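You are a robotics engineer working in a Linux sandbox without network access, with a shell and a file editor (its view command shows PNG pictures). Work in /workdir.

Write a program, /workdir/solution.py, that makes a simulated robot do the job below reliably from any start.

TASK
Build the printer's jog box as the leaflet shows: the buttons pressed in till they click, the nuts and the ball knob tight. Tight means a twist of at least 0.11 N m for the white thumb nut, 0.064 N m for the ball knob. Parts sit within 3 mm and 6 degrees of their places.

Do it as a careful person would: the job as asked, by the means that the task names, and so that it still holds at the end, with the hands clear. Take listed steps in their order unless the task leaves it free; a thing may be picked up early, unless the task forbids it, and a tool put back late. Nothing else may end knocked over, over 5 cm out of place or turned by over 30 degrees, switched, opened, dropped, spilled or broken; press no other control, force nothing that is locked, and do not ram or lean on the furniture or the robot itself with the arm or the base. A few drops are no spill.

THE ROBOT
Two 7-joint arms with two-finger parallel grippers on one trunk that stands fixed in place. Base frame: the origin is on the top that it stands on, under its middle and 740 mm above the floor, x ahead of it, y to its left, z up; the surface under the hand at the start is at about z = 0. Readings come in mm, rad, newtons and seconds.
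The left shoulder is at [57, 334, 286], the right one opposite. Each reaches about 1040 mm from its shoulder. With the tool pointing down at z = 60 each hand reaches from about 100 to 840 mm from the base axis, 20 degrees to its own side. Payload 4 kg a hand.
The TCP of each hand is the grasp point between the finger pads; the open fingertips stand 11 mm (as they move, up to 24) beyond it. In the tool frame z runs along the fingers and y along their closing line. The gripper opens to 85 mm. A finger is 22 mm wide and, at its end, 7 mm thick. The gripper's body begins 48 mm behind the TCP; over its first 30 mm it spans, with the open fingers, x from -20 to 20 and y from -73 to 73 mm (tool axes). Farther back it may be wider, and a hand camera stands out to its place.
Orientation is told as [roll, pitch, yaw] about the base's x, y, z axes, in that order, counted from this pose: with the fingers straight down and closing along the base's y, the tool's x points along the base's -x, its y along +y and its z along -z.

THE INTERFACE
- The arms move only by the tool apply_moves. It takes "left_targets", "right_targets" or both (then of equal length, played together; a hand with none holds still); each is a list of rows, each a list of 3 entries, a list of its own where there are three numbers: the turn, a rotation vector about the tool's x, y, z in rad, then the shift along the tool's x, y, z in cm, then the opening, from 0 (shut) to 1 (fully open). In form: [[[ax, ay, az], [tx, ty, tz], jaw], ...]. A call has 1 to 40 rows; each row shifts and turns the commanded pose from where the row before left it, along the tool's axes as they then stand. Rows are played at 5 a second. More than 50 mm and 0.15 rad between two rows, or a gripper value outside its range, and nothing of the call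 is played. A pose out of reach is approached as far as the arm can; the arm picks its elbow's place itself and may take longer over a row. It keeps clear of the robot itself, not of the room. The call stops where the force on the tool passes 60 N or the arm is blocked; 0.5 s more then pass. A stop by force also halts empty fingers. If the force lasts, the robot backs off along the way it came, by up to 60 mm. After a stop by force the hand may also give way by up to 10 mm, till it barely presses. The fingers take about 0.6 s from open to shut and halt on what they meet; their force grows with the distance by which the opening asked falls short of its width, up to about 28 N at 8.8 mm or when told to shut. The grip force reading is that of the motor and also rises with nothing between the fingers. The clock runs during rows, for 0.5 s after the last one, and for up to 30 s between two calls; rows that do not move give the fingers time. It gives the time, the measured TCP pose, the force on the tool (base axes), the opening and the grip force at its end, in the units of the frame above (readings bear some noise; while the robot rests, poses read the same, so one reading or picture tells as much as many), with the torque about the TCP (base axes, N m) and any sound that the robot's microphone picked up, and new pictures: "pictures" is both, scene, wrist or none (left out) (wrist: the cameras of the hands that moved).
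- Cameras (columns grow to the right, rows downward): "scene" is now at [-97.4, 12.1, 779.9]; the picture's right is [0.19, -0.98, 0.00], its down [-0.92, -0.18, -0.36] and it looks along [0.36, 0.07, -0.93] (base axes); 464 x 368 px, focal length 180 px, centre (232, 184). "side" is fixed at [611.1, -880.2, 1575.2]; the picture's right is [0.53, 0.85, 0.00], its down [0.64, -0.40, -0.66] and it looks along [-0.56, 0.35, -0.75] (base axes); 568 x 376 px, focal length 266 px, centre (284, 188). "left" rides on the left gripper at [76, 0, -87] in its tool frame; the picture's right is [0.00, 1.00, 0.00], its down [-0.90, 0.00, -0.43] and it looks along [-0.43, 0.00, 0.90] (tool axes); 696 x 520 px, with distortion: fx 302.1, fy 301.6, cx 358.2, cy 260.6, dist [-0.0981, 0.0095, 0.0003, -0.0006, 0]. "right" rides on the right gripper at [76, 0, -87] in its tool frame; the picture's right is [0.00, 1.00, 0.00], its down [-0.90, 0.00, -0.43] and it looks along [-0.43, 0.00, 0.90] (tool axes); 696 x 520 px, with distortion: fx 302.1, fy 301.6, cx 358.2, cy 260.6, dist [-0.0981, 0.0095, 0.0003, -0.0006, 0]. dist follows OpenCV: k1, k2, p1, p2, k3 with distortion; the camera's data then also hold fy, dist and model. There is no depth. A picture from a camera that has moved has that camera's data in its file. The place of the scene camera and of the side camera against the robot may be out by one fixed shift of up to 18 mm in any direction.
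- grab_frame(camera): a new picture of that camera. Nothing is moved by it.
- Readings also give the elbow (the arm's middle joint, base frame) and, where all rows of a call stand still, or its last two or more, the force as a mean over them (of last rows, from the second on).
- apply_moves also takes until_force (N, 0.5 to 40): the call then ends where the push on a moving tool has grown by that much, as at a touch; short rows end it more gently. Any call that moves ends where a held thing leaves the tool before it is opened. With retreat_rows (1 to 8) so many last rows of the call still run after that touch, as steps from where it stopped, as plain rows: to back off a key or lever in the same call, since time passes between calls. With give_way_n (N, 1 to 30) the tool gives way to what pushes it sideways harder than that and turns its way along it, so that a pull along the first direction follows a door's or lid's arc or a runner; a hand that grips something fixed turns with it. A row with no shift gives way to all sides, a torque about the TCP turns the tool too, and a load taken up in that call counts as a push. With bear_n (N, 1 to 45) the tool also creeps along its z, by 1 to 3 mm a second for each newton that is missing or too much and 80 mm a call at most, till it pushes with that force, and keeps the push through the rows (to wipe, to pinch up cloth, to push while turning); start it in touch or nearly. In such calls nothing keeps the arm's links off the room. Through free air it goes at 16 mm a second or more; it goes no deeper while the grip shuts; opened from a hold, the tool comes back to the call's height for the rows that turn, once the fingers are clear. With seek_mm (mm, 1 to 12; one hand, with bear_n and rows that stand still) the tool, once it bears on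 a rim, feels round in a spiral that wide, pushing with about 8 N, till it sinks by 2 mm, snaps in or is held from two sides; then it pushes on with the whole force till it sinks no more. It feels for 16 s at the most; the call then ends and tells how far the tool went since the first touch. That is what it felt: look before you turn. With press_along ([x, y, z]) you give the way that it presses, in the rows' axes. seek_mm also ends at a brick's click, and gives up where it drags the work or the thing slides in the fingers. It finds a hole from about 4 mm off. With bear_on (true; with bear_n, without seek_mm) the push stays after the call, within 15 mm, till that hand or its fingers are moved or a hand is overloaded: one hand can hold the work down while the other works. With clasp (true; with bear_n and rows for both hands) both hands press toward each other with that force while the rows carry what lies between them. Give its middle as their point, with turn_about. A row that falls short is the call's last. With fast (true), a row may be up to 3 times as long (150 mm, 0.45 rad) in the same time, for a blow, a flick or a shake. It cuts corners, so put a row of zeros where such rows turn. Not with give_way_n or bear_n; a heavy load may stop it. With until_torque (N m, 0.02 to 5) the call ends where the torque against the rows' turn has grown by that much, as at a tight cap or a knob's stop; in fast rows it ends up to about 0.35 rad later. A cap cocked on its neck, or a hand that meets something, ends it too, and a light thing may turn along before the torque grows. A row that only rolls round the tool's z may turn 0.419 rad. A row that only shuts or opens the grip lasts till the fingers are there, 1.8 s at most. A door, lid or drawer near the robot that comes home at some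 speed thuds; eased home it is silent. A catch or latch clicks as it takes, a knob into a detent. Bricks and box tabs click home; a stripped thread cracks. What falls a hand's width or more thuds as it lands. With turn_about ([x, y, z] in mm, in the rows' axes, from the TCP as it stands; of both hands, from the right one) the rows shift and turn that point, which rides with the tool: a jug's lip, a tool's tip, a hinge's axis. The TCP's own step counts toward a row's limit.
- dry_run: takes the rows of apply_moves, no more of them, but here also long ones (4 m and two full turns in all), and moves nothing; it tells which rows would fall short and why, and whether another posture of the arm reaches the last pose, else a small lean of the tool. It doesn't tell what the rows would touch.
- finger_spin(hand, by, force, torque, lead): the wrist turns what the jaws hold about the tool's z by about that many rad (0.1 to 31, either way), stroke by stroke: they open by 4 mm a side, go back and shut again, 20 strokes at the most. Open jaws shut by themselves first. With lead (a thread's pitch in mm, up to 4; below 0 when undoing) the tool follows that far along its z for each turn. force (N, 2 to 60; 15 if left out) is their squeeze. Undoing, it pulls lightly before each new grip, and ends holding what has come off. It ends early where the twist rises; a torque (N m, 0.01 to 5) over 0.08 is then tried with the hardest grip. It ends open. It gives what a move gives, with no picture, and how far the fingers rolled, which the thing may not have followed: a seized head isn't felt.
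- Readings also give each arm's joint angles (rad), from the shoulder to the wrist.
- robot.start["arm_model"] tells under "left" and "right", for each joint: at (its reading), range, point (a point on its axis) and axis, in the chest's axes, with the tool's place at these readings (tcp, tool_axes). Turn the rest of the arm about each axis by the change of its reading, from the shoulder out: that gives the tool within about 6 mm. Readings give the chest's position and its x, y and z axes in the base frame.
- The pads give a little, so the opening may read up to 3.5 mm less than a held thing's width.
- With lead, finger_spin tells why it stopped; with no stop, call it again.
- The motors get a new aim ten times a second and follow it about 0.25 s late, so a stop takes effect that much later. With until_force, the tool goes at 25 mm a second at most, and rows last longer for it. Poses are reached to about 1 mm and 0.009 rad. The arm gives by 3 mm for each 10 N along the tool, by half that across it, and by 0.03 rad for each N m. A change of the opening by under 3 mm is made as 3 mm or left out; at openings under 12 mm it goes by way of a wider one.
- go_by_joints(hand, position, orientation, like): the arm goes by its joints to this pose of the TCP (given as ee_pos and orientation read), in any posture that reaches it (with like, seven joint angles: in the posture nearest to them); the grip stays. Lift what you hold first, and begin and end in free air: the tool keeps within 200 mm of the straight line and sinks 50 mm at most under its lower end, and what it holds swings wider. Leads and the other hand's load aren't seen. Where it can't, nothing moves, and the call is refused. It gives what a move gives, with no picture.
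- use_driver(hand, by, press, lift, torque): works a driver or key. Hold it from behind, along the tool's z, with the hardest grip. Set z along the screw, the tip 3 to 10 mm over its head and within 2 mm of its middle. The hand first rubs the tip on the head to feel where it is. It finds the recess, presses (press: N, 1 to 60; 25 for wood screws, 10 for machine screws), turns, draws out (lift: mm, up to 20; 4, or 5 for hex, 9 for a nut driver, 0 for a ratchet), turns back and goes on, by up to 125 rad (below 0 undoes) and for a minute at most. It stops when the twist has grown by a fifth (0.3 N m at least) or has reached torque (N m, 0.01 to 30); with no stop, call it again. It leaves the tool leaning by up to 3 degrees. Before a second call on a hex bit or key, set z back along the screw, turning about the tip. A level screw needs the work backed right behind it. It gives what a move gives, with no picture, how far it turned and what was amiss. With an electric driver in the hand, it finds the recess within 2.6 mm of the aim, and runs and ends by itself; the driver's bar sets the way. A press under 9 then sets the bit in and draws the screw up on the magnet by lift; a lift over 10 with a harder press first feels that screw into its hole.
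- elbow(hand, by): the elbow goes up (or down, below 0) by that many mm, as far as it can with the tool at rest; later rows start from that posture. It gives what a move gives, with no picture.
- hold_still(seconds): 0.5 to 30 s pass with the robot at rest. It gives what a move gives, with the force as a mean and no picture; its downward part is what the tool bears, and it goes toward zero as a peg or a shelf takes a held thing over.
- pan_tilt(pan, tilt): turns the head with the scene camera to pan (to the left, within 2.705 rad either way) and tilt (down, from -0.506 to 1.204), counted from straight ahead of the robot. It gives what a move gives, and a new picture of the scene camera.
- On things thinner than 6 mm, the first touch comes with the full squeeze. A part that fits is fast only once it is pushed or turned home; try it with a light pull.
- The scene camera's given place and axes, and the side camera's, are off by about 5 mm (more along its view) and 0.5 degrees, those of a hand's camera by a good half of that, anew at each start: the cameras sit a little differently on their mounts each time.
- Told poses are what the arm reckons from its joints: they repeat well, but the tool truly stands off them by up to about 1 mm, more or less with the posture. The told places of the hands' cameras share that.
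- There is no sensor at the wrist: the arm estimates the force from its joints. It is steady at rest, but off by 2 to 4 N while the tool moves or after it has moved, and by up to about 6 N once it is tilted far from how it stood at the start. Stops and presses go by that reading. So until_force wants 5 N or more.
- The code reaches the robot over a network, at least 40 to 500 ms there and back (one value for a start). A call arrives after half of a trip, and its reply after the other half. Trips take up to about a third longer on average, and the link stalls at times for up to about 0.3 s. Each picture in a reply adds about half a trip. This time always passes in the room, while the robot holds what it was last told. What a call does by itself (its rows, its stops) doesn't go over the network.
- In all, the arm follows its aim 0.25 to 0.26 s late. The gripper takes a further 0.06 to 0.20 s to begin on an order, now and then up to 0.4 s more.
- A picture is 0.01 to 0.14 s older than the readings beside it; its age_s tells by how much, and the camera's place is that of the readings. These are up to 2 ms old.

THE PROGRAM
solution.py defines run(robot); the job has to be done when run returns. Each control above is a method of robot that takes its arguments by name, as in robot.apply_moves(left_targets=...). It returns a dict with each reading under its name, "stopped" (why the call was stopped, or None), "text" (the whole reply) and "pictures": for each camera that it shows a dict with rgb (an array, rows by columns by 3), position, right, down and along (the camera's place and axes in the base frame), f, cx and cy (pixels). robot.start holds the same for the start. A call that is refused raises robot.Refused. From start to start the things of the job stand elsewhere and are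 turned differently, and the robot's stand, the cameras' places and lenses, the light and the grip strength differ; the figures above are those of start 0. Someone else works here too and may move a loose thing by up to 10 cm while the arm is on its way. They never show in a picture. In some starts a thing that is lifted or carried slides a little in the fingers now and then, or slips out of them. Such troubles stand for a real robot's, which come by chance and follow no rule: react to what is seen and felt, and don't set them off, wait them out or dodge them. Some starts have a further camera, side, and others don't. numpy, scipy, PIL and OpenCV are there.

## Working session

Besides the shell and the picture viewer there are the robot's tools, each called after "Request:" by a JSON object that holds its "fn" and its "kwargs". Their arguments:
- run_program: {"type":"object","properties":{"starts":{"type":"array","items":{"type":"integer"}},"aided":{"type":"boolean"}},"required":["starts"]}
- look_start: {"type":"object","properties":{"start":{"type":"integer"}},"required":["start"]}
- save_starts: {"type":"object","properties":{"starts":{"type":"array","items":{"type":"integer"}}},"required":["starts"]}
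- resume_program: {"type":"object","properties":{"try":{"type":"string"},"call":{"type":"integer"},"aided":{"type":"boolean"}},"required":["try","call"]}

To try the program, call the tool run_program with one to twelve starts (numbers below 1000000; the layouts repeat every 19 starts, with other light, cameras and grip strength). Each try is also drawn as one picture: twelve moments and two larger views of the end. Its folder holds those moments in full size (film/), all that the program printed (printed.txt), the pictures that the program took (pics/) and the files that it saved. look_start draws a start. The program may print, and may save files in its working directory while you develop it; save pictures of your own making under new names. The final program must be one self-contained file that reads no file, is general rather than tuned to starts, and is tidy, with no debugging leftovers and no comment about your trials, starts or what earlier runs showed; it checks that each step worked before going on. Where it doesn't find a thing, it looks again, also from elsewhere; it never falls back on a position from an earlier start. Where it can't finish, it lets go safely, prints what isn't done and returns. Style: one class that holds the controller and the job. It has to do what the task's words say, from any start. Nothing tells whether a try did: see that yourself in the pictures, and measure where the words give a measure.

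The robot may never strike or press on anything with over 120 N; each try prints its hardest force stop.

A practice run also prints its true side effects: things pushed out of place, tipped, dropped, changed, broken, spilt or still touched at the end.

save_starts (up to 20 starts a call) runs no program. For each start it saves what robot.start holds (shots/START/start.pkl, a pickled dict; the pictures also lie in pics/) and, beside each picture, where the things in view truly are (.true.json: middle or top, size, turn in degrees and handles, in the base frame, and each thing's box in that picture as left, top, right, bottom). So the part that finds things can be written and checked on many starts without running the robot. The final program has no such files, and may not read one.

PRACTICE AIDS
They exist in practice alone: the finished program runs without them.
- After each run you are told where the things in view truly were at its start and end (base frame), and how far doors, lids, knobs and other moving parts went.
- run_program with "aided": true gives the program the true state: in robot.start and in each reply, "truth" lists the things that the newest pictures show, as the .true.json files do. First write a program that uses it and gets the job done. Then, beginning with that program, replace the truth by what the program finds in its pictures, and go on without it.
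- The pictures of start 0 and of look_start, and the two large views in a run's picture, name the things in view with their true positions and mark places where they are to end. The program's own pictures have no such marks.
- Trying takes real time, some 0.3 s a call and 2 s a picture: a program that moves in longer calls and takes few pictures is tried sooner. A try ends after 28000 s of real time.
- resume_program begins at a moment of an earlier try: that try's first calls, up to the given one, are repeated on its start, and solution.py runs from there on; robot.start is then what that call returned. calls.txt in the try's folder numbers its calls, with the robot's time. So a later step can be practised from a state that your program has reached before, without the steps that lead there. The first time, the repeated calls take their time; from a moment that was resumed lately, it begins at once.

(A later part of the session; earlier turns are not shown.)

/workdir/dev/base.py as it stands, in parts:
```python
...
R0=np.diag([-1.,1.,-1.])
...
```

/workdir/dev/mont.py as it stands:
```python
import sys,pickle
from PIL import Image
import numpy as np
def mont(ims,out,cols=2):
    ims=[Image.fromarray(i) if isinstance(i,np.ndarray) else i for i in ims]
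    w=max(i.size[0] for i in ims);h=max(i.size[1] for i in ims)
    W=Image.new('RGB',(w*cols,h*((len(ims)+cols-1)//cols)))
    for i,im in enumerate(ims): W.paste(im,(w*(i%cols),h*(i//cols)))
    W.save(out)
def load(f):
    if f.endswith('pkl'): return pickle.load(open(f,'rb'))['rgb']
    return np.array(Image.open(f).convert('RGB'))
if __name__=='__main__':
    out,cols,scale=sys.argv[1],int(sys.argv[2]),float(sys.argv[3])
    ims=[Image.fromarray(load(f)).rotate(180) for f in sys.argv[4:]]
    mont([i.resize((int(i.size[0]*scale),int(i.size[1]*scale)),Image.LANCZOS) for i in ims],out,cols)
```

```bash
cd /workdir; grep -v '^go' runs/003_start0/printed.txt | cut -c1-700
```

```text
zero [270.0, 210.2, 149.7] [-0.002, 0.0, 0.002] [1.7, 2.0, 1.8] 4.8 None
zero [270.0, 210.2, 149.7] [-0.002, 0.0, 0.002] [1.6, 2.0, 1.7] 5.6 None
y0.02 [270.0, 210.2, 149.7] [-0.002, 0.0, 0.002] [1.6, 2.0, 1.7] 6.4 None
y0.02 [270.0, 210.2, 149.7] [-0.002, 0.0, 0.002] [1.6, 2.0, 1.7] 7.2 None
y0.02 [270.0, 211.0, 149.7] [-0.002, 0.0, 0.002] [1.4, 1.1, 2.3] 8.0 None
y0.02 [270.0, 211.0, 149.7] [-0.002, 0.0, 0.002] [1.4, 1.1, 2.3] 8.8 None
y0.02 [270.0, 211.0, 149.7] [-0.002, 0.0, 0.002] [1.4, 1.1, 2.3] 9.6 None
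y-0.02 [270.0, 211.0, 149.7] [-0.002, 0.0, 0.002] [1.4, 1.0, 2.2] 10.4 None
y-0.02 [270.0, 211.0, 149.7] [-0.002, 0.0, 0.002] [1.4, 1.1, 2.3] 11.2 None
y-0.02 [270.0, 211.0, 149.7] [-0.002, 0.0, 0.002] [1.4, 1.1, 2.3] 12.0 None
y-0.02 [270.4, 210.2, 149.6] [0.0, 0.0, 0.002] [0.9, 1.3, 1.8] 12.8 None
y-0.02 [270.3, 210.2, 149.5] [-0.002, 0.0, 0.002] [0.9, 1.3, 1.8] 13.7 None
y0.05 [269.8, 211.0, 149.6] [-0.002, 0.0, 0.002] [1.7, 1.4, 1.6] 14.5 None
y0.05 [269.9, 211.1, 149.6] [-0.002, 0.0, 0.002] [1.8, 1.4, 1.6] 15.3 None
y-0.05 [269.8, 211.0, 149.6] [-0.002, 0.0, 0.002] [1.8, 1.4, 1.6] 16.1 None
y-0.05 [270.1, 210.2, 149.6] [0.0, 0.0, 0.002] [1.2, 1.9, 0.9] 16.9 None
y0.10 [269.9, 210.9, 149.5] [-0.002, 0.0, 0.002] [0.9, 0.3, 0.8] 17.7 None
y-0.10 [270.3, 210.2, 149.7] [0.0, 0.0, 0.002] [1.3, 1.5, 1.2] 18.5 None
y0.20 [269.5, 211.9, 149.4] [-0.002, 0.0, 0.002] [1.2, 0.9, 1.6] 19.3 None
y-0.20 [270.3, 210.2, 149.5] [0.0, 0.0, 0.002] [0.1, 1.6, 1.1] 20.1 None
z0.03 [270.2, 210.1, 149.4] [-0.002, 0.0, 0.002] [0.1, 1.6, 1.1] 20.9 None
z0.03 [270.2, 210.1, 149.4] [-0.002, 0.0, 0.002] [0.1, 1.6, 1.1] 21.7 None
z0.03 [270.2, 210.1, 149.4] [-0.002, 0.0, 0.002] [0.1, 1.6, 1.0] 22.5 None
z-0.03 [270.2, 210.1, 149.4] [-0.002, 0.0, 0.002] [0.1, 1.6, 1.1] 23.4 None
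z-0.03 [270.2, 210.1, 149.4] [-0.002, 0.0, 0.002] [0.1, 1.6, 1.1] 24.1 None
z-0.03 [270.2, 210.1, 149.4] [-0.002, 0.0, 0.002] [0.1, 1.5, 1.0] 25.0 None
rz0.003 [270.2, 210.1, 149.4] [-0.002, 0.0, 0.002] [0.1, 1.6, 1.1] 25.8 None
rz0.003 [270.2, 210.1, 149.4] [-0.002, 0.0, -0.007] [-0.5, 1.4, 1.1] 26.6 None
rz0.003 [270.2, 210.1, 149.4] [-0.002, 0.0, -0.007] [-0.5, 1.5, 1.1] 27.4 None
rz-0.003 [270.2, 210.1, 149.4] [-0.002, 0.0, -0.007] [-0.5, 1.4, 1.1] 28.2 None
rz-0.003 [270.2, 210.1, 149.4] [-0.002, 0.0, -0.007] [-0.5, 1.5, 1.1] 29.0 None
rz-0.003 [270.2, 210.0, 149.4] [-0.002, 0.0, 0.002] [0.1, 1.3, 1.7] 29.8 None
hold [270.2, 210.1, 149.4] [-0.002, 0.0, 0.002] [0.1, 1.3, 1.7] 32.4 None
{'stopped': None, 'text': 'left hand would fall short: row 1 (row 1: joint 4 at its end (1 is at the shoulder); short by 86.0 mm and 0.0 rad; no clear posture reaches the last pose from here; it does with the tool turned by [-0.367, 0.367, 0.0] rad about the base axes)', 'left hand would fall short': 'row 1 (row 1: joint 4 at its end (1 is at the shoulder); short by 86.0 mm and 0.0 rad; no clear posture reaches the last pose from here; it does with the tool turned by [-0.367, 0.367, 0.0] rad about the base axes)', 'pictures': {}}
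{'stopped': None, 'text': 'every row is in reach', 'every row is in reach': '', 'pictures': {}}
{'stopped': None, 'text': 'every row is in reach', 'every row is in reach': '', 'pictures': {}}
{'stopped': None, 'text': 'left hand would fall short: row 1 (row 1: joint 6, 7 at its end (1 is at the shoulder); short by 49.0 mm and 1.379 rad; another posture of the arm reaches the last pose)', 'left hand would fall short': 'row 1 (row 1: joint 6, 7 at its end (1 is at the shoulder); short by 49.0 mm and 1.379 rad; another posture of the arm reaches the last pose)', 'pictures': {}}
{'stopped': None, 'text': 'right hand would fall short: row 1 (row 1: the arm would meet the other arm; short by 20.0 mm and 0.052 rad; no clear posture reaches the last pose from here; it does with the tool turned by [0.192, 0.175, 0.0] rad about the base axes)', 'right hand would fall short': 'row 1 (row 1: the arm would meet the other arm; short by 20.0 mm and 0.052 rad; no clear posture reaches the last pose from here; it does with the tool turned by [0.192, 0.175, 0.0] rad about the base axes)', 'pictures': {}}
grip left 1.0 85.1 0.1 [-0.6, 2.3, 1.6] 
t: 44.4
left_ee_pos: [430.1, 560.2, 10.5]
left_orientation: [0.0, 0.0, -0.002]
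left_ft_force: [0.8, 1.0, 4.3]
left_moment: [0.06, 0.33, 0.29]
left_grip_width: 85.1
left_grasp_force: 0.1
left_joint angles: [-1.131, 1.0, -0.93, 1.874, 1.075, 0.874, 2.775]
left_elbow: [203.3, 651.0, 517.1]
right_ee_pos: [399.4, -299.6, 299.3]
right_orientation: [0.0, 0.0, 0.002]
right_ft_force: [-1.0, 0.9, 0.0]
right_moment: [-0.08, -0.31, 0.13]
right_grip_width: 85.1
right_grasp_force: 0.1
right_joint angles: [-0.464, 0.138, -0.623, 1.766, 0.084, 1.264, 2.962]
right_elbow: [104.9, -359.9, 703.1]
left joints allow a turn about the tool's z of: [0.349, -6.283]
chest position: [-0.2, 0.1, 285.7]
chest axes: [[1.0, 0.0, 0.0], [0.0, 1.0, 0.0], [0.0, 0.0, 1.0]]
head pan, tilt: [0.192, 1.201]
stopped in row 25 (left hand): the force on the tool changed by as much as was asked; the commanded pose now lies on the row's line, as far along as the tool got
tip 85 [430.1, 560.2, 10.5] [0.0, 0.0, -0.002] [0.8, 1.0, 4.3] 44.4 stopped in row 25 (left hand): the force on the tool changed by as much as was asked; the commanded pose now lies on the row's line, as far along as the tool got
  still [430.2, 560.2, 10.6] [0.002, -0.002, -0.002] [1.0, 0.7, 3.8] 45.6 None
grip left 0.8235294117647058 70.3 0.1 [0.4, 2.4, 3.7] 
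tip 70 [430.2, 559.6, 15.7] [-0.002, 0.004, 0.0] [-0.5, 1.7, 2.5] 53.6 stopped in row 21 (left hand): the force on the tool changed by as much as was asked; the commanded pose now lies on the row's line, as far along as the tool got
  still [430.3, 559.8, 15.7] [-0.002, 0.002, 0.0] [0.0, 1.8, 2.2] 54.8 None
grip left 0.6470588235294118 55.1 0.0 [1.3, 0.2, 2.2] 
tip 55 [430.4, 559.1, 19.8] [-0.002, 0.001, 0.002] [1.0, 1.6, 4.6] 61.8 stopped in row 15 (left hand): the force on the tool changed by as much as was asked; the commanded pose now lies on the row's line, as far along as the tool got
  still [430.4, 559.3, 19.8] [-0.002, 0.001, 0.0] [1.4, 1.7, 4.3] 63.0 None
grip left 0.47058823529411764 40.3 0.0 [1.2, 0.9, 2.4] 
tip 40 [430.6, 559.5, 22.2] [-0.002, 0.001, 0.002] [-0.3, 1.3, 3.5] 69.5 stopped in row 13 (left hand): the force on the tool changed by as much as was asked; the commanded pose now lies on the row's line, as far along as the tool got
  still [430.6, 559.7, 22.2] [-0.002, 0.001, 0.0] [0.0, 1.4, 3.2] 70.7 None
grip left 0.29411764705882354 25.2 0.0 [2.5, 1.2, 2.2] 
tip 25 [430.9, 560.7, 23.8] [0.005, 0.0, -0.007] [1.4, 1.9, 4.5] 76.3 stopped in row 12 (left hand): the force on the tool changed by as much as was asked; the commanded pose now lies on the row's line, as far along as the tool got
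  still [431.0, 560.8, 23.8] [0.007, -0.002, -0.007] [1.3, 1.8, 4.1] 77.5 None
grip left 0.1411764705882353 12.6 0.1 [1.4, 2.4, 1.8] 
tip 12 [430.7, 560.1, 24.1] [0.0, 0.002, 0.003] [1.2, 0.9, 2.8] 83.3 stopped in row 11 (left hand): the force on the tool changed by as much as was asked; the commanded pose now lies on the row's line, as far along as the tool got
  still [430.8, 560.1, 24.1] [0.0, 0.002, 0.003] [1.3, 0.9, 2.6] 84.5 None
grip left 0.0 0.0 20.6 [0.0, 1.0, 2.5] 
tip 0 [429.9, 559.6, 23.8] [0.0, -0.005, 0.004] [0.5, 1.5, 4.7] 90.6 stopped in row 12 (left hand): the force on the tool changed by as much as was asked; the commanded pose now lies on the row's line, as far along as the tool got
  still [429.9, 559.6, 23.8] [0.0, -0.005, 0.004] [0.4, 1.4, 4.5] 91.8 None
board [300.9, 250.1, 31.9] [-0.002, 0.004, -0.002] [0.6, 1.7, 4.4] 100.7 stopped in row 11 (left hand): the force on the tool changed by as much as was asked; the commanded pose now lies on the row's line, as far along as the tool got
panel [407.5, 329.7, 48.7] [0.0, 0.002, 0.0] [0.9, 1.8, 2.5] 108.1 stopped in row 12 (left hand): the force on the tool changed by as much as was asked; the commanded pose now lies on the row's line, as far along as the tool got
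floor [340.4, 155.6, 35.5] [0.0, 0.0, 0.0] [0.7, 1.2, 4.2] 115.7 stopped in row 14 (left hand): the force on the tool changed by as much as was asked; the commanded pose now lies on the row's line, as far along as the tool got
rib [339.2, 131.5, 43.4] [0.002, 0.0, 0.0] [-0.3, 0.1, 4.6] 121.8 stopped in row 11 (left hand): the force on the tool changed by as much as was asked; the commanded pose now lies on the row's line, as far along as the tool got
rim [403.1, 99.8, 77.4] [0.002, 0.0, 0.002] [1.6, 2.3, 2.9] 129.3 stopped in row 17 (left hand): the force on the tool changed by as much as was asked; the commanded pose now lies on the row's line, as far along as the tool got
grip left 1.0 85.1 0.2 [1.4, 1.5, 0.9] 
```

```bash
cd /workdir
python3 -c "import torch" ; python3 -c "import numba"; python3 -c "import sklearn"; python3 -c "import cv2,scipy,numpy;print(cv2.__version__,scipy.__version__,numpy.__version__)"; which gcc g++ cc; pip list 2>/dev/null | head -30
cat > dev/v0.py <<'EOF'
import numpy as np, cv2, pickle
from scipy.spatial.transform import Rotation as Rot
class V:
    def __init__(s,f):
        d=pickle.load(open(f,'rb')); s.d=d; s.rgb=d['rgb']; s.R=np.c_[d['right'],d['down'],d['along']]; u,_,vt=np.linalg.svd(s.R); s.R=u@vt; s.t=np.array(d['position'],float)
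        s.R0,s.t0=s.R.copy(),s.t.copy(); s.fs=1; s.dc=np.zeros(2); s.dk=0
    def mount(s,x):
        s.R=s.R0@Rot.from_rotvec(x[:3]).as_matrix(); s.t=s.t0+s.R0@x[3:6]
        if len(x)>6: s.fs=1+x[6]; s.dc=x[7:9]; s.dk=x[9]
    def proj(s,P):
        d=s.d; q=(P-s.t)@s.R; x=q[...,0]/q[...,2]; y=q[...,1]/q[...,2]; k1,k2,p1,p2,k3=d['dist']; r=x*x+y*y; g=1+(k1+s.dk)*r+k2*r*r
        return np.stack([(x*g+2*p1*x*y+p2*(r+2*x*x))*d['f']*s.fs+d['cx']+s.dc[0],(y*g+p1*(r+2*y*y)+2*p2*x*y)*d['fy']*s.fs+d['cy']+s.dc[1]],-1)
    def ortho(s,c,z,hx,hy,res=0.25):
        X,Y=np.meshgrid(np.arange(hx,-hx-1e-6,-res),np.arange(hy,-hy-1e-6,-res),indexing='ij')
        uv=s.proj(np.stack([X+c[0],Y+c[1],X*0+z],-1)).astype(np.float32)
        return cv2.remap(s.rgb,uv[...,0],uv[...,1],cv2.INTER_CUBIC)
EOF
python3 -c "
import sys; sys.path.insert(0,'dev')
from v0 import *
for i in [1,4,7,10]:
    v=V(f'runs/003_start0/cal{i}.pkl'); p,R=v.d['tool']; print(R.T@(v.t-p), Rot.from_matrix(R.T@v.R).as_rotvec())
    o=v.ortho((407,350),25,75,120).astype(int); m=((o[...,2]-o[...,0])>60).astype(np.uint8)
    cs,h=cv2.findContours(m,cv2.RETR_CCOMP,cv2.CHAIN_APPROX_NONE)
    for c in cs:
        if len(c)>60:
            (u,w),(a,b),an=cv2.minAreaRect(c); print('  ',round(75-w/4,1),round(120-u/4,1),round(a/4,1),round(b/4,1))
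"

```

```text
4.12.0 1.16.1 2.3.5
[ 75.7980484   -1.22599588 -87.19772241] [-0.35087224 -0.34676297  1.54394466]
   6.8 1.8 136.5 220.0
   -51.2 1.9 20.2 6.0
   -50.9 -80.0 22.0 5.8
   -50.9 -39.1 6.4 22.3
   -47.5 97.4 5.8 6.5
   -30.2 -79.8 25.0 24.5
   -30.4 -39.1 24.8 24.8
   -30.6 1.6 24.7 24.9
   -2.8 -80.1 26.8 4.0
   -2.9 3.9 17.2 4.7
   -2.7 -46.6 5.4 9.9
   -2.8 -33.9 14.2 5.5
   3.5 61.8 19.5 19.5
   17.6 -79.7 24.3 24.5
   17.6 -39.1 24.3 24.5
   17.4 3.7 24.0 24.5
   54.8 -94.1 5.5 5.8
[ 76.31552554  -0.41740426 -87.15214475] [-0.34931317 -0.35015883  1.54237576]
   3.8 4.7 136.8 220.0
   -54.6 4.8 19.5 5.8
   -54.2 -36.4 22.2 6.5
   -51.0 100.4 5.5 5.8
   -33.6 4.1 24.7 24.6
   -33.3 -77.2 25.3 25.4
   -33.3 -36.6 25.4 25.4
   -6.1 -77.2 27.5 4.8
   -6.4 6.8 17.5 5.2
   -6.2 -36.2 25.5 6.0
   0.3 64.4 19.4 19.6
   14.4 -77.1 24.8 24.2
   14.2 6.2 24.0 24.7
   14.5 -36.4 24.6 24.9
   51.6 -91.0 6.5 6.5
[ 75.633975    -0.16720059 -87.15144215] [-0.35217728 -0.34391336  1.54540472]
   7.5 -2.4 135.1 220.9
   -50.1 -83.9 21.3 5.4
   -50.0 -42.9 6.2 21.8
   -50.5 -2.1 7.3 20.8
   -29.2 -83.3 24.7 24.7
   -29.3 -42.7 25.0 24.9
   -29.4 -1.8 25.6 25.4
   -2.0 -84.2 27.5 4.5
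   -2.1 -0.1 17.8 5.8
   -2.0 -43.1 25.8 6.0
   4.5 57.9 20.3 20.3
   18.7 -83.7 25.1 24.3
   18.8 -43.1 25.2 25.0
   18.7 -0.1 25.3 25.1
   52.1 -6.9 3.3 5.5
   55.9 -98.3 5.8 5.8
[ 76.81603973  -0.4403815  -87.06923742] [-0.34621991 -0.35042614  1.54223647]
   -2.2 2.6 132.3 220.1
   -58.4 3.0 18.5 5.2
   -58.0 -79.2 21.0 5.5
   -58.1 -38.3 5.5 20.5
   -54.5 98.6 5.5 5.5
   -36.9 2.1 24.2 24.8
   -36.8 -38.6 24.8 25.0
   -36.4 -79.2 25.0 25.2
   -10.1 4.6 17.2 5.2
   -9.9 -79.2 28.0 5.2
   -9.9 -38.1 25.8 6.2
   -3.3 62.5 19.4 19.4
   10.9 4.4 24.4 24.4
   11.2 -79.1 25.2 25.0
   11.1 -38.2 24.9 24.9Traceback (most recent call last):
  File "<string>", line 1, in <module>
    import torch
ModuleNotFoundError: No module named 'torch'
Traceback (most recent call last):
  File "<string>", line 1, in <module>
    import numba
ModuleNotFoundError: No module named 'numba'
Traceback (most recent call last):
  File "<string>", line 1, in <module>
    import sklearn
ModuleNotFoundError: No module named 'sklearn'
which: no gcc in (/usr/local/sbin:/usr/local/bin:/usr/sbin:/usr/bin:/sbin:/bin)
which: no g++ in (/usr/local/sbin:/usr/local/bin:/usr/sbin:/usr/bin:/sbin:/bin)
which: no cc in (/usr/local/sbin:/usr/local/bin:/usr/sbin:/usr/bin:/sbin:/bin)
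```

```bash
cd /workdir; cat > dev/base.py <<'EOF'
import numpy as np, pickle, json
from scipy.spatial.transform import Rotation as Rot
R0=np.diag([-1.,1.,-1.]); Z=[0,0,0]
BASE={'left':np.array([60,330.]),'right':np.array([60,-330.])}
def rot(yaw=0,pitch=0,roll=0): return Rot.from_euler('xyz',[roll,pitch,yaw]).as_matrix()@R0
class B:
    def __init__(s,robot):
        s.r=robot; s.last=robot.start; s.jaw={h:min(1.0,s.last[h+'_grip_width']/85) for h in BASE}; s.aim={h:s.pose(h) for h in BASE}; s.v=True
    def pose(s,h):
        return np.array(s.last[h+'_ee_pos'],float), Rot.from_euler('xyz',s.last[h+'_orientation']).as_matrix()@R0
    def rows(s,h,p,R,step=40,astep=0.14,long=False,ease=True):
        p0,Ra=s.aim[h]; p=np.array(p,float)
        rv=Rot.from_matrix(Ra.T@R).as_rotvec()
        tw=0
        if long: tw=-2*np.pi*np.sign(rv[2])
        n=int(max(1,np.ceil(np.linalg.norm(p-p0)/step),np.ceil((np.linalg.norm(rv+[0,0,tw]))/astep)))
        w=np.ones(n)
        if ease and n>1: w=np.r_[0.4,np.ones(n-1),0.45,0.15]
        f=np.cumsum(w)/w.sum(); out=[];Rc=Ra;pc=p0
        for a in f:
            Rn=Ra@Rot.from_rotvec(rv*a).as_matrix()@Rot.from_rotvec([0,0,tw*a]).as_matrix(); pn=p0+(p-p0)*a
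            out.append([Rot.from_matrix(Rc.T@Rn).as_rotvec().tolist(),(Rc.T@(pn-pc)/10).tolist(),float(s.jaw[h])]); Rc,pc=Rn,pn
        return out
    def play(s,h,rows,**k):
        s.last=s.r.apply_moves(**{h+'_targets':rows},**k); return s.last
    def sync(s,h): s.aim[h]=s.pose(h)
    def go(s,h,p,R=None,jaw=None,step=40,astep=0.13,still=1,**k):
        if R is None: R=s.aim[h][1]
        if jaw is not None: s.jaw[h]=jaw
        p=np.array(p,float)
        rows=s.rows(h,p,R,step,astep,ease=not k)
        if Rot.from_matrix(s.aim[h][1].T@R).magnitude()>0.7 and len(rows)<=40:
            if 'short' in s.r.dry_run(**{h+'_targets':rows})['text']: rows=s.rows(h,p,R,step,astep,long=True)
        if not k: rows+=[[Z,Z,s.jaw[h]]]*still
        while len(rows)>40:
            s.play(h,rows[:40],**k); rows=rows[40:]
            if s.last['stopped']: break
        else: s.play(h,rows,**k)
        r=s.last; q,Q=s.pose(h); s.aim[h]=(p,R)
        bad=r['stopped'] or np.linalg.norm(q-p)>2.5 or Rot.from_matrix(Q@R.T).magnitude()>0.03
        if bad: s.sync(h)
        if s.v or bad: print('go',h,np.round(p,1),'err',np.round(q-p,1),np.round(Rot.from_matrix(Q@R.T).as_rotvec(),3),'F',r[h+'_ft_force'],'w',r[h+'_grip_width'],'t',r['t'],(r['stopped'] or '')[:70],r.get('sound',''))
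        return r
    def fine(s,h,p,R=None):
        if R is None: R=s.aim[h][1]
        p=np.array(p,float); s.go(h,p,R)
        for i in range(4):
            q,Q=s.pose(h)
            if np.linalg.norm((q-p)[:2])<0.35: break
            v=s.v; s.v=False; s.go(h,s.aim[h][0]+(p-q)*0.7,s.aim[h][1],still=0); s.v=v
    def grip(s,h,jaw):
        s.jaw[h]=jaw
        r=s.play(h,[[Z,Z,jaw]])
        if s.v: print('grip',h,round(jaw*85,1),r[h+'_grip_width'],r[h+'_grasp_force'],r[h+'_ft_force'],r['stopped'] or '')
        return r
    def snap(s,h,name):
        r=s.r.grab_frame(camera=h); pic=dict(r['pictures'][h]); pic['tool']=s.pose(h); pic['truth']=r.get('truth'); pic['width']=s.last[h+'_grip_width']; pic['hand']=h
        pickle.dump(pic,open(name+'.pkl','wb')); return pic
    def look(s,h,c,yaw,pitch,dist,off=-0.25,**k):
        R=rot(yaw,pitch); a=0.447+off; d=R@np.array([-np.sin(a),0,np.cos(a)])
        return s.go(h,np.array(c,float)-d*dist-R@np.array([76,0,-87.]),R,**k)
EOF
cat > dev/e3.py <<'EOF'
def run(robot):
    b=B(robot); h='left'; b.v=False
    b.go('right',[400,-300,300],rot())
    i=0
    for yaw in [0,-0.9,1.0,2.0]:
        b.go(h,[400,250,220],rot(yaw))
        for c,dist,pit in [([340,100,30],200,0),([407,350,25],200,0),([370,220,25],300,0),([340,100,30],210,-0.3)]:
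            b.look(h,c,yaw,pit,dist); b.snap(h,'cal%d'%i); i+=1
    b.go(h,[330,335,220],rot(1.5))
    for i,yaw in enumerate([1.3,2.85,4.4]):
        b.look(h,[267,335,35],yaw,-0.45,190); b.snap(h,'joy%d'%i)
        b.look(h,[267,335,35],yaw,0,200); b.snap(h,'joyt%d'%i)
    b.go(h,[330,335,260],rot(3.0))
    for i,(yaw,pit) in enumerate([(3.1,-0.5),(2.3,-0.5),(3.6,-0.5),(3.1,-0.1)]):
        b.look(h,[206,297,15],yaw,pit,190); b.snap(h,'bat%d'%i)
        b.look(h,[155,425,8],yaw+0.5,pit,170); b.snap(h,'rad%d'%i)
    b.go(h,[400,200,300],rot(1.5))
    b.go(h,[400,150,250],rot(0))
    h='right'
    b.go(h,[400,-100,300],rot(1.57,-1.0)); b.snap(h,'grip0')
    b.go('left',[400,150,250],rot(1.57)); b.snap(h,'grip1')
    b.grip('left',28/85); b.snap(h,'grip2')
    b.go('left',[400,400,300],rot(1.57))
    b.go(h,[400,-200,250],rot(0))
    i=0
    for yaw in [0,1.0,-1.0,-2.0]:
        b.go(h,[380,-50,220],rot(yaw))
        for c,dist,pit in [([340,100,30],200,0),([340,100,25],300,0),([340,100,30],210,-0.3)]:
            b.look(h,c,yaw,pit,dist); b.snap(h,'calr%d'%i); i+=1
    for name,c,ys in [('nut',[408,-74,15],[-1.6,-0.8]),('ball',[501,-203,15],[0.2,-0.8]),('col',[462,-331,6],[-0.8,0.5]),('yel',[293,-135,22],[1.6,2.6]),('stop',[254,-218,28],[2.0,3.6])]:
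        for i,(yaw,pit,dist) in enumerate([(ys[0],0,160),(ys[0],-0.65,165),(ys[1],-0.65,165)]):
            if i!=1: b.go(h,[c[0]-20,c[1],160],rot(yaw))
            b.look(h,c,yaw,pit,dist,off=-0.1); b.snap(h,name+str(i))
        b.go(h,b.aim[h][0]+[0,0,90],rot(yaw))
EOF
cat dev/base.py dev/e3.py > solution.py
```

```text
(no output)
```

Request:
{"fn": "run_program", "kwargs": {"starts": [0], "aided": true}}

```text
start 0: the program ran to its end; ended at 253 s after 178 calls; force stops 0; side effects: none; picture: runs/004_start0/film.png
truly, at the start (base frame, mm): joystick unit middle [267.0, 335.0, 47.0], turned 73.0 degrees; battery block middle [206.0, 297.0, 17.0], turned -177.0 degrees; button panel middle [407.0, 350.0, 33.0], turned -90.0 degrees; dust collar middle [462.0, -331.0, 6.0], turned -13.0 degrees; white thumb nut middle [408.0, -74.0, 15.0], turned 68.0 degrees; white thumb nut middle [452.0, -90.0, 15.0], turned 29.0 degrees; ball knob middle [501.0, -203.0, 15.0], turned 121.0 degrees; white push button middle [144.0, -44.0, 14.0], turned -134.0 degrees; green push button middle [296.0, -309.0, 14.0], turned -59.0 degrees; yellow push button middle [293.0, -135.0, 22.0], turned -49.0 degrees; black push button middle [170.0, -134.0, 14.0], turned -116.0 degrees; black push button middle [62.0, -104.0, 14.0], turned -149.0 degrees; stop button middle [254.0, -218.0, 28.0], turned 22.0 degrees; jog box leaflet middle [616.0, 109.0, 133.0], turned -91.0 degrees; jog box case middle [340.0, 100.0, 36.0], turned -90.0 degrees; jog box parts board middle [340.0, 100.0, 10.0], turned -90.0 degrees
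truly, at the end (base frame, mm): joystick unit middle [267.0, 335.0, 47.0], turned 73.0 degrees; battery block middle [206.0, 297.0, 17.0], turned -177.0 degrees; radio module middle [155.0, 425.0, 7.0], turned -7.0 degrees; button panel middle [407.0, 350.0, 33.0], turned -90.0 degrees; dust collar middle [462.0, -331.0, 6.0], turned -13.0 degrees; white thumb nut middle [408.0, -74.0, 15.0], turned 68.0 degrees; ball knob middle [501.0, -203.0, 15.0], turned 121.0 degrees; white push button middle [144.0, -44.0, 14.0], turned -134.0 degrees; green push button middle [296.0, -309.0, 14.0], turned -59.0 degrees; yellow push button middle [293.0, -135.0, 22.0], turned -49.0 degrees; black push button middle [170.0, -134.0, 14.0], turned -116.0 degrees; black push button middle [62.0, -104.0, 14.0], turned -149.0 degrees; stop button middle [254.0, -218.0, 28.0], turned 22.0 degrees; jog box case middle [340.0, 100.0, 36.0], turned -90.0 degrees; jog box parts board middle [340.0, 100.0, 10.0], turned -90.0 degrees; yellow cloth middle [309.0, -531.0, 21.0], its own corners [[252.0, -595.0, 1.0], [227.0, -528.0, 1.0], [382.0, -540.0, 1.0], [358.0, -645.0, 2.0]], 24% lying open
go left [177.3 298.2 117.7] err [-11.   70.9 -11.7] [-0.552 -0.259 -2.865] F [-0.8, 0.5, 1.6] w 85.1 t 99.0  
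go left [124.  409.7  91.6] err [ 42.3 -40.7  14.3] [0.462 0.38  2.802] F [-0.8, 0.6, 1.6] w 85.1 t 100.3
```

```bash
cd /workdir; ls -l --time-style=full-iso runs/004_start0/{cal0,cal1,cal8,stop2}.pkl runs/004_start0/film.png runs/004_start0/solution.py| awk '{print $7,$9}'; d=runs/004_start0; python3 - <<'EOF'
import sys; sys.path.insert(0,'dev')
from v0 import *; from mont import *
d='runs/004_start0/'
def crop(n,c,r,size=380):
    v=V(d+n+'.pkl'); uv=v.proj(np.array(c,float)); k=r*302/np.linalg.norm(np.array(c)-v.t)
    im=Image.fromarray(v.rgb).crop((int(uv[0]-k),int(uv[1]-k),int(uv[0]+k),int(uv[1]+k))).rotate(180).resize((size,size),Image.BICUBIC); return im
ims=[crop(f'joy{i}',(267,335,42),55) for i in range(3)]+[crop('joyt0',(267,335,42),50),crop('bat0',(206,297,17),38),crop('bat1',(206,297,17),38),crop('bat3',(206,297,17),38),crop('rad0',(155,425,7),38),crop('rad1',(155,425,7),38),crop('rad3',(155,425,7),38)]
for n,c in [('nut',[408,-74,15]),('ball',[501,-203,15]),('col',[462,-331,6]),('yel',[293,-135,22]),('stop',[254,-218,28])]: ims+=[crop(n+'1',c,30),crop(n+'2',c,30)]
mont(ims,'/tmp/a.png',5)
EOF
python3 dev/mont.py /tmp/b.png 3 0.9 $d/grip{0,1,2}.pkl
```

```text
23:50:49.807386496 runs/004_start0/cal0.pkl
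23:50:53.495561632 runs/004_start0/cal1.pkl
23:51:26.449362127 runs/004_start0/cal8.pkl
00:00:00.000000000 runs/004_start0/film.png
23:50:41.514009638 runs/004_start0/solution.py
23:56:38.574829119 runs/004_start0/stop2.pkl
```

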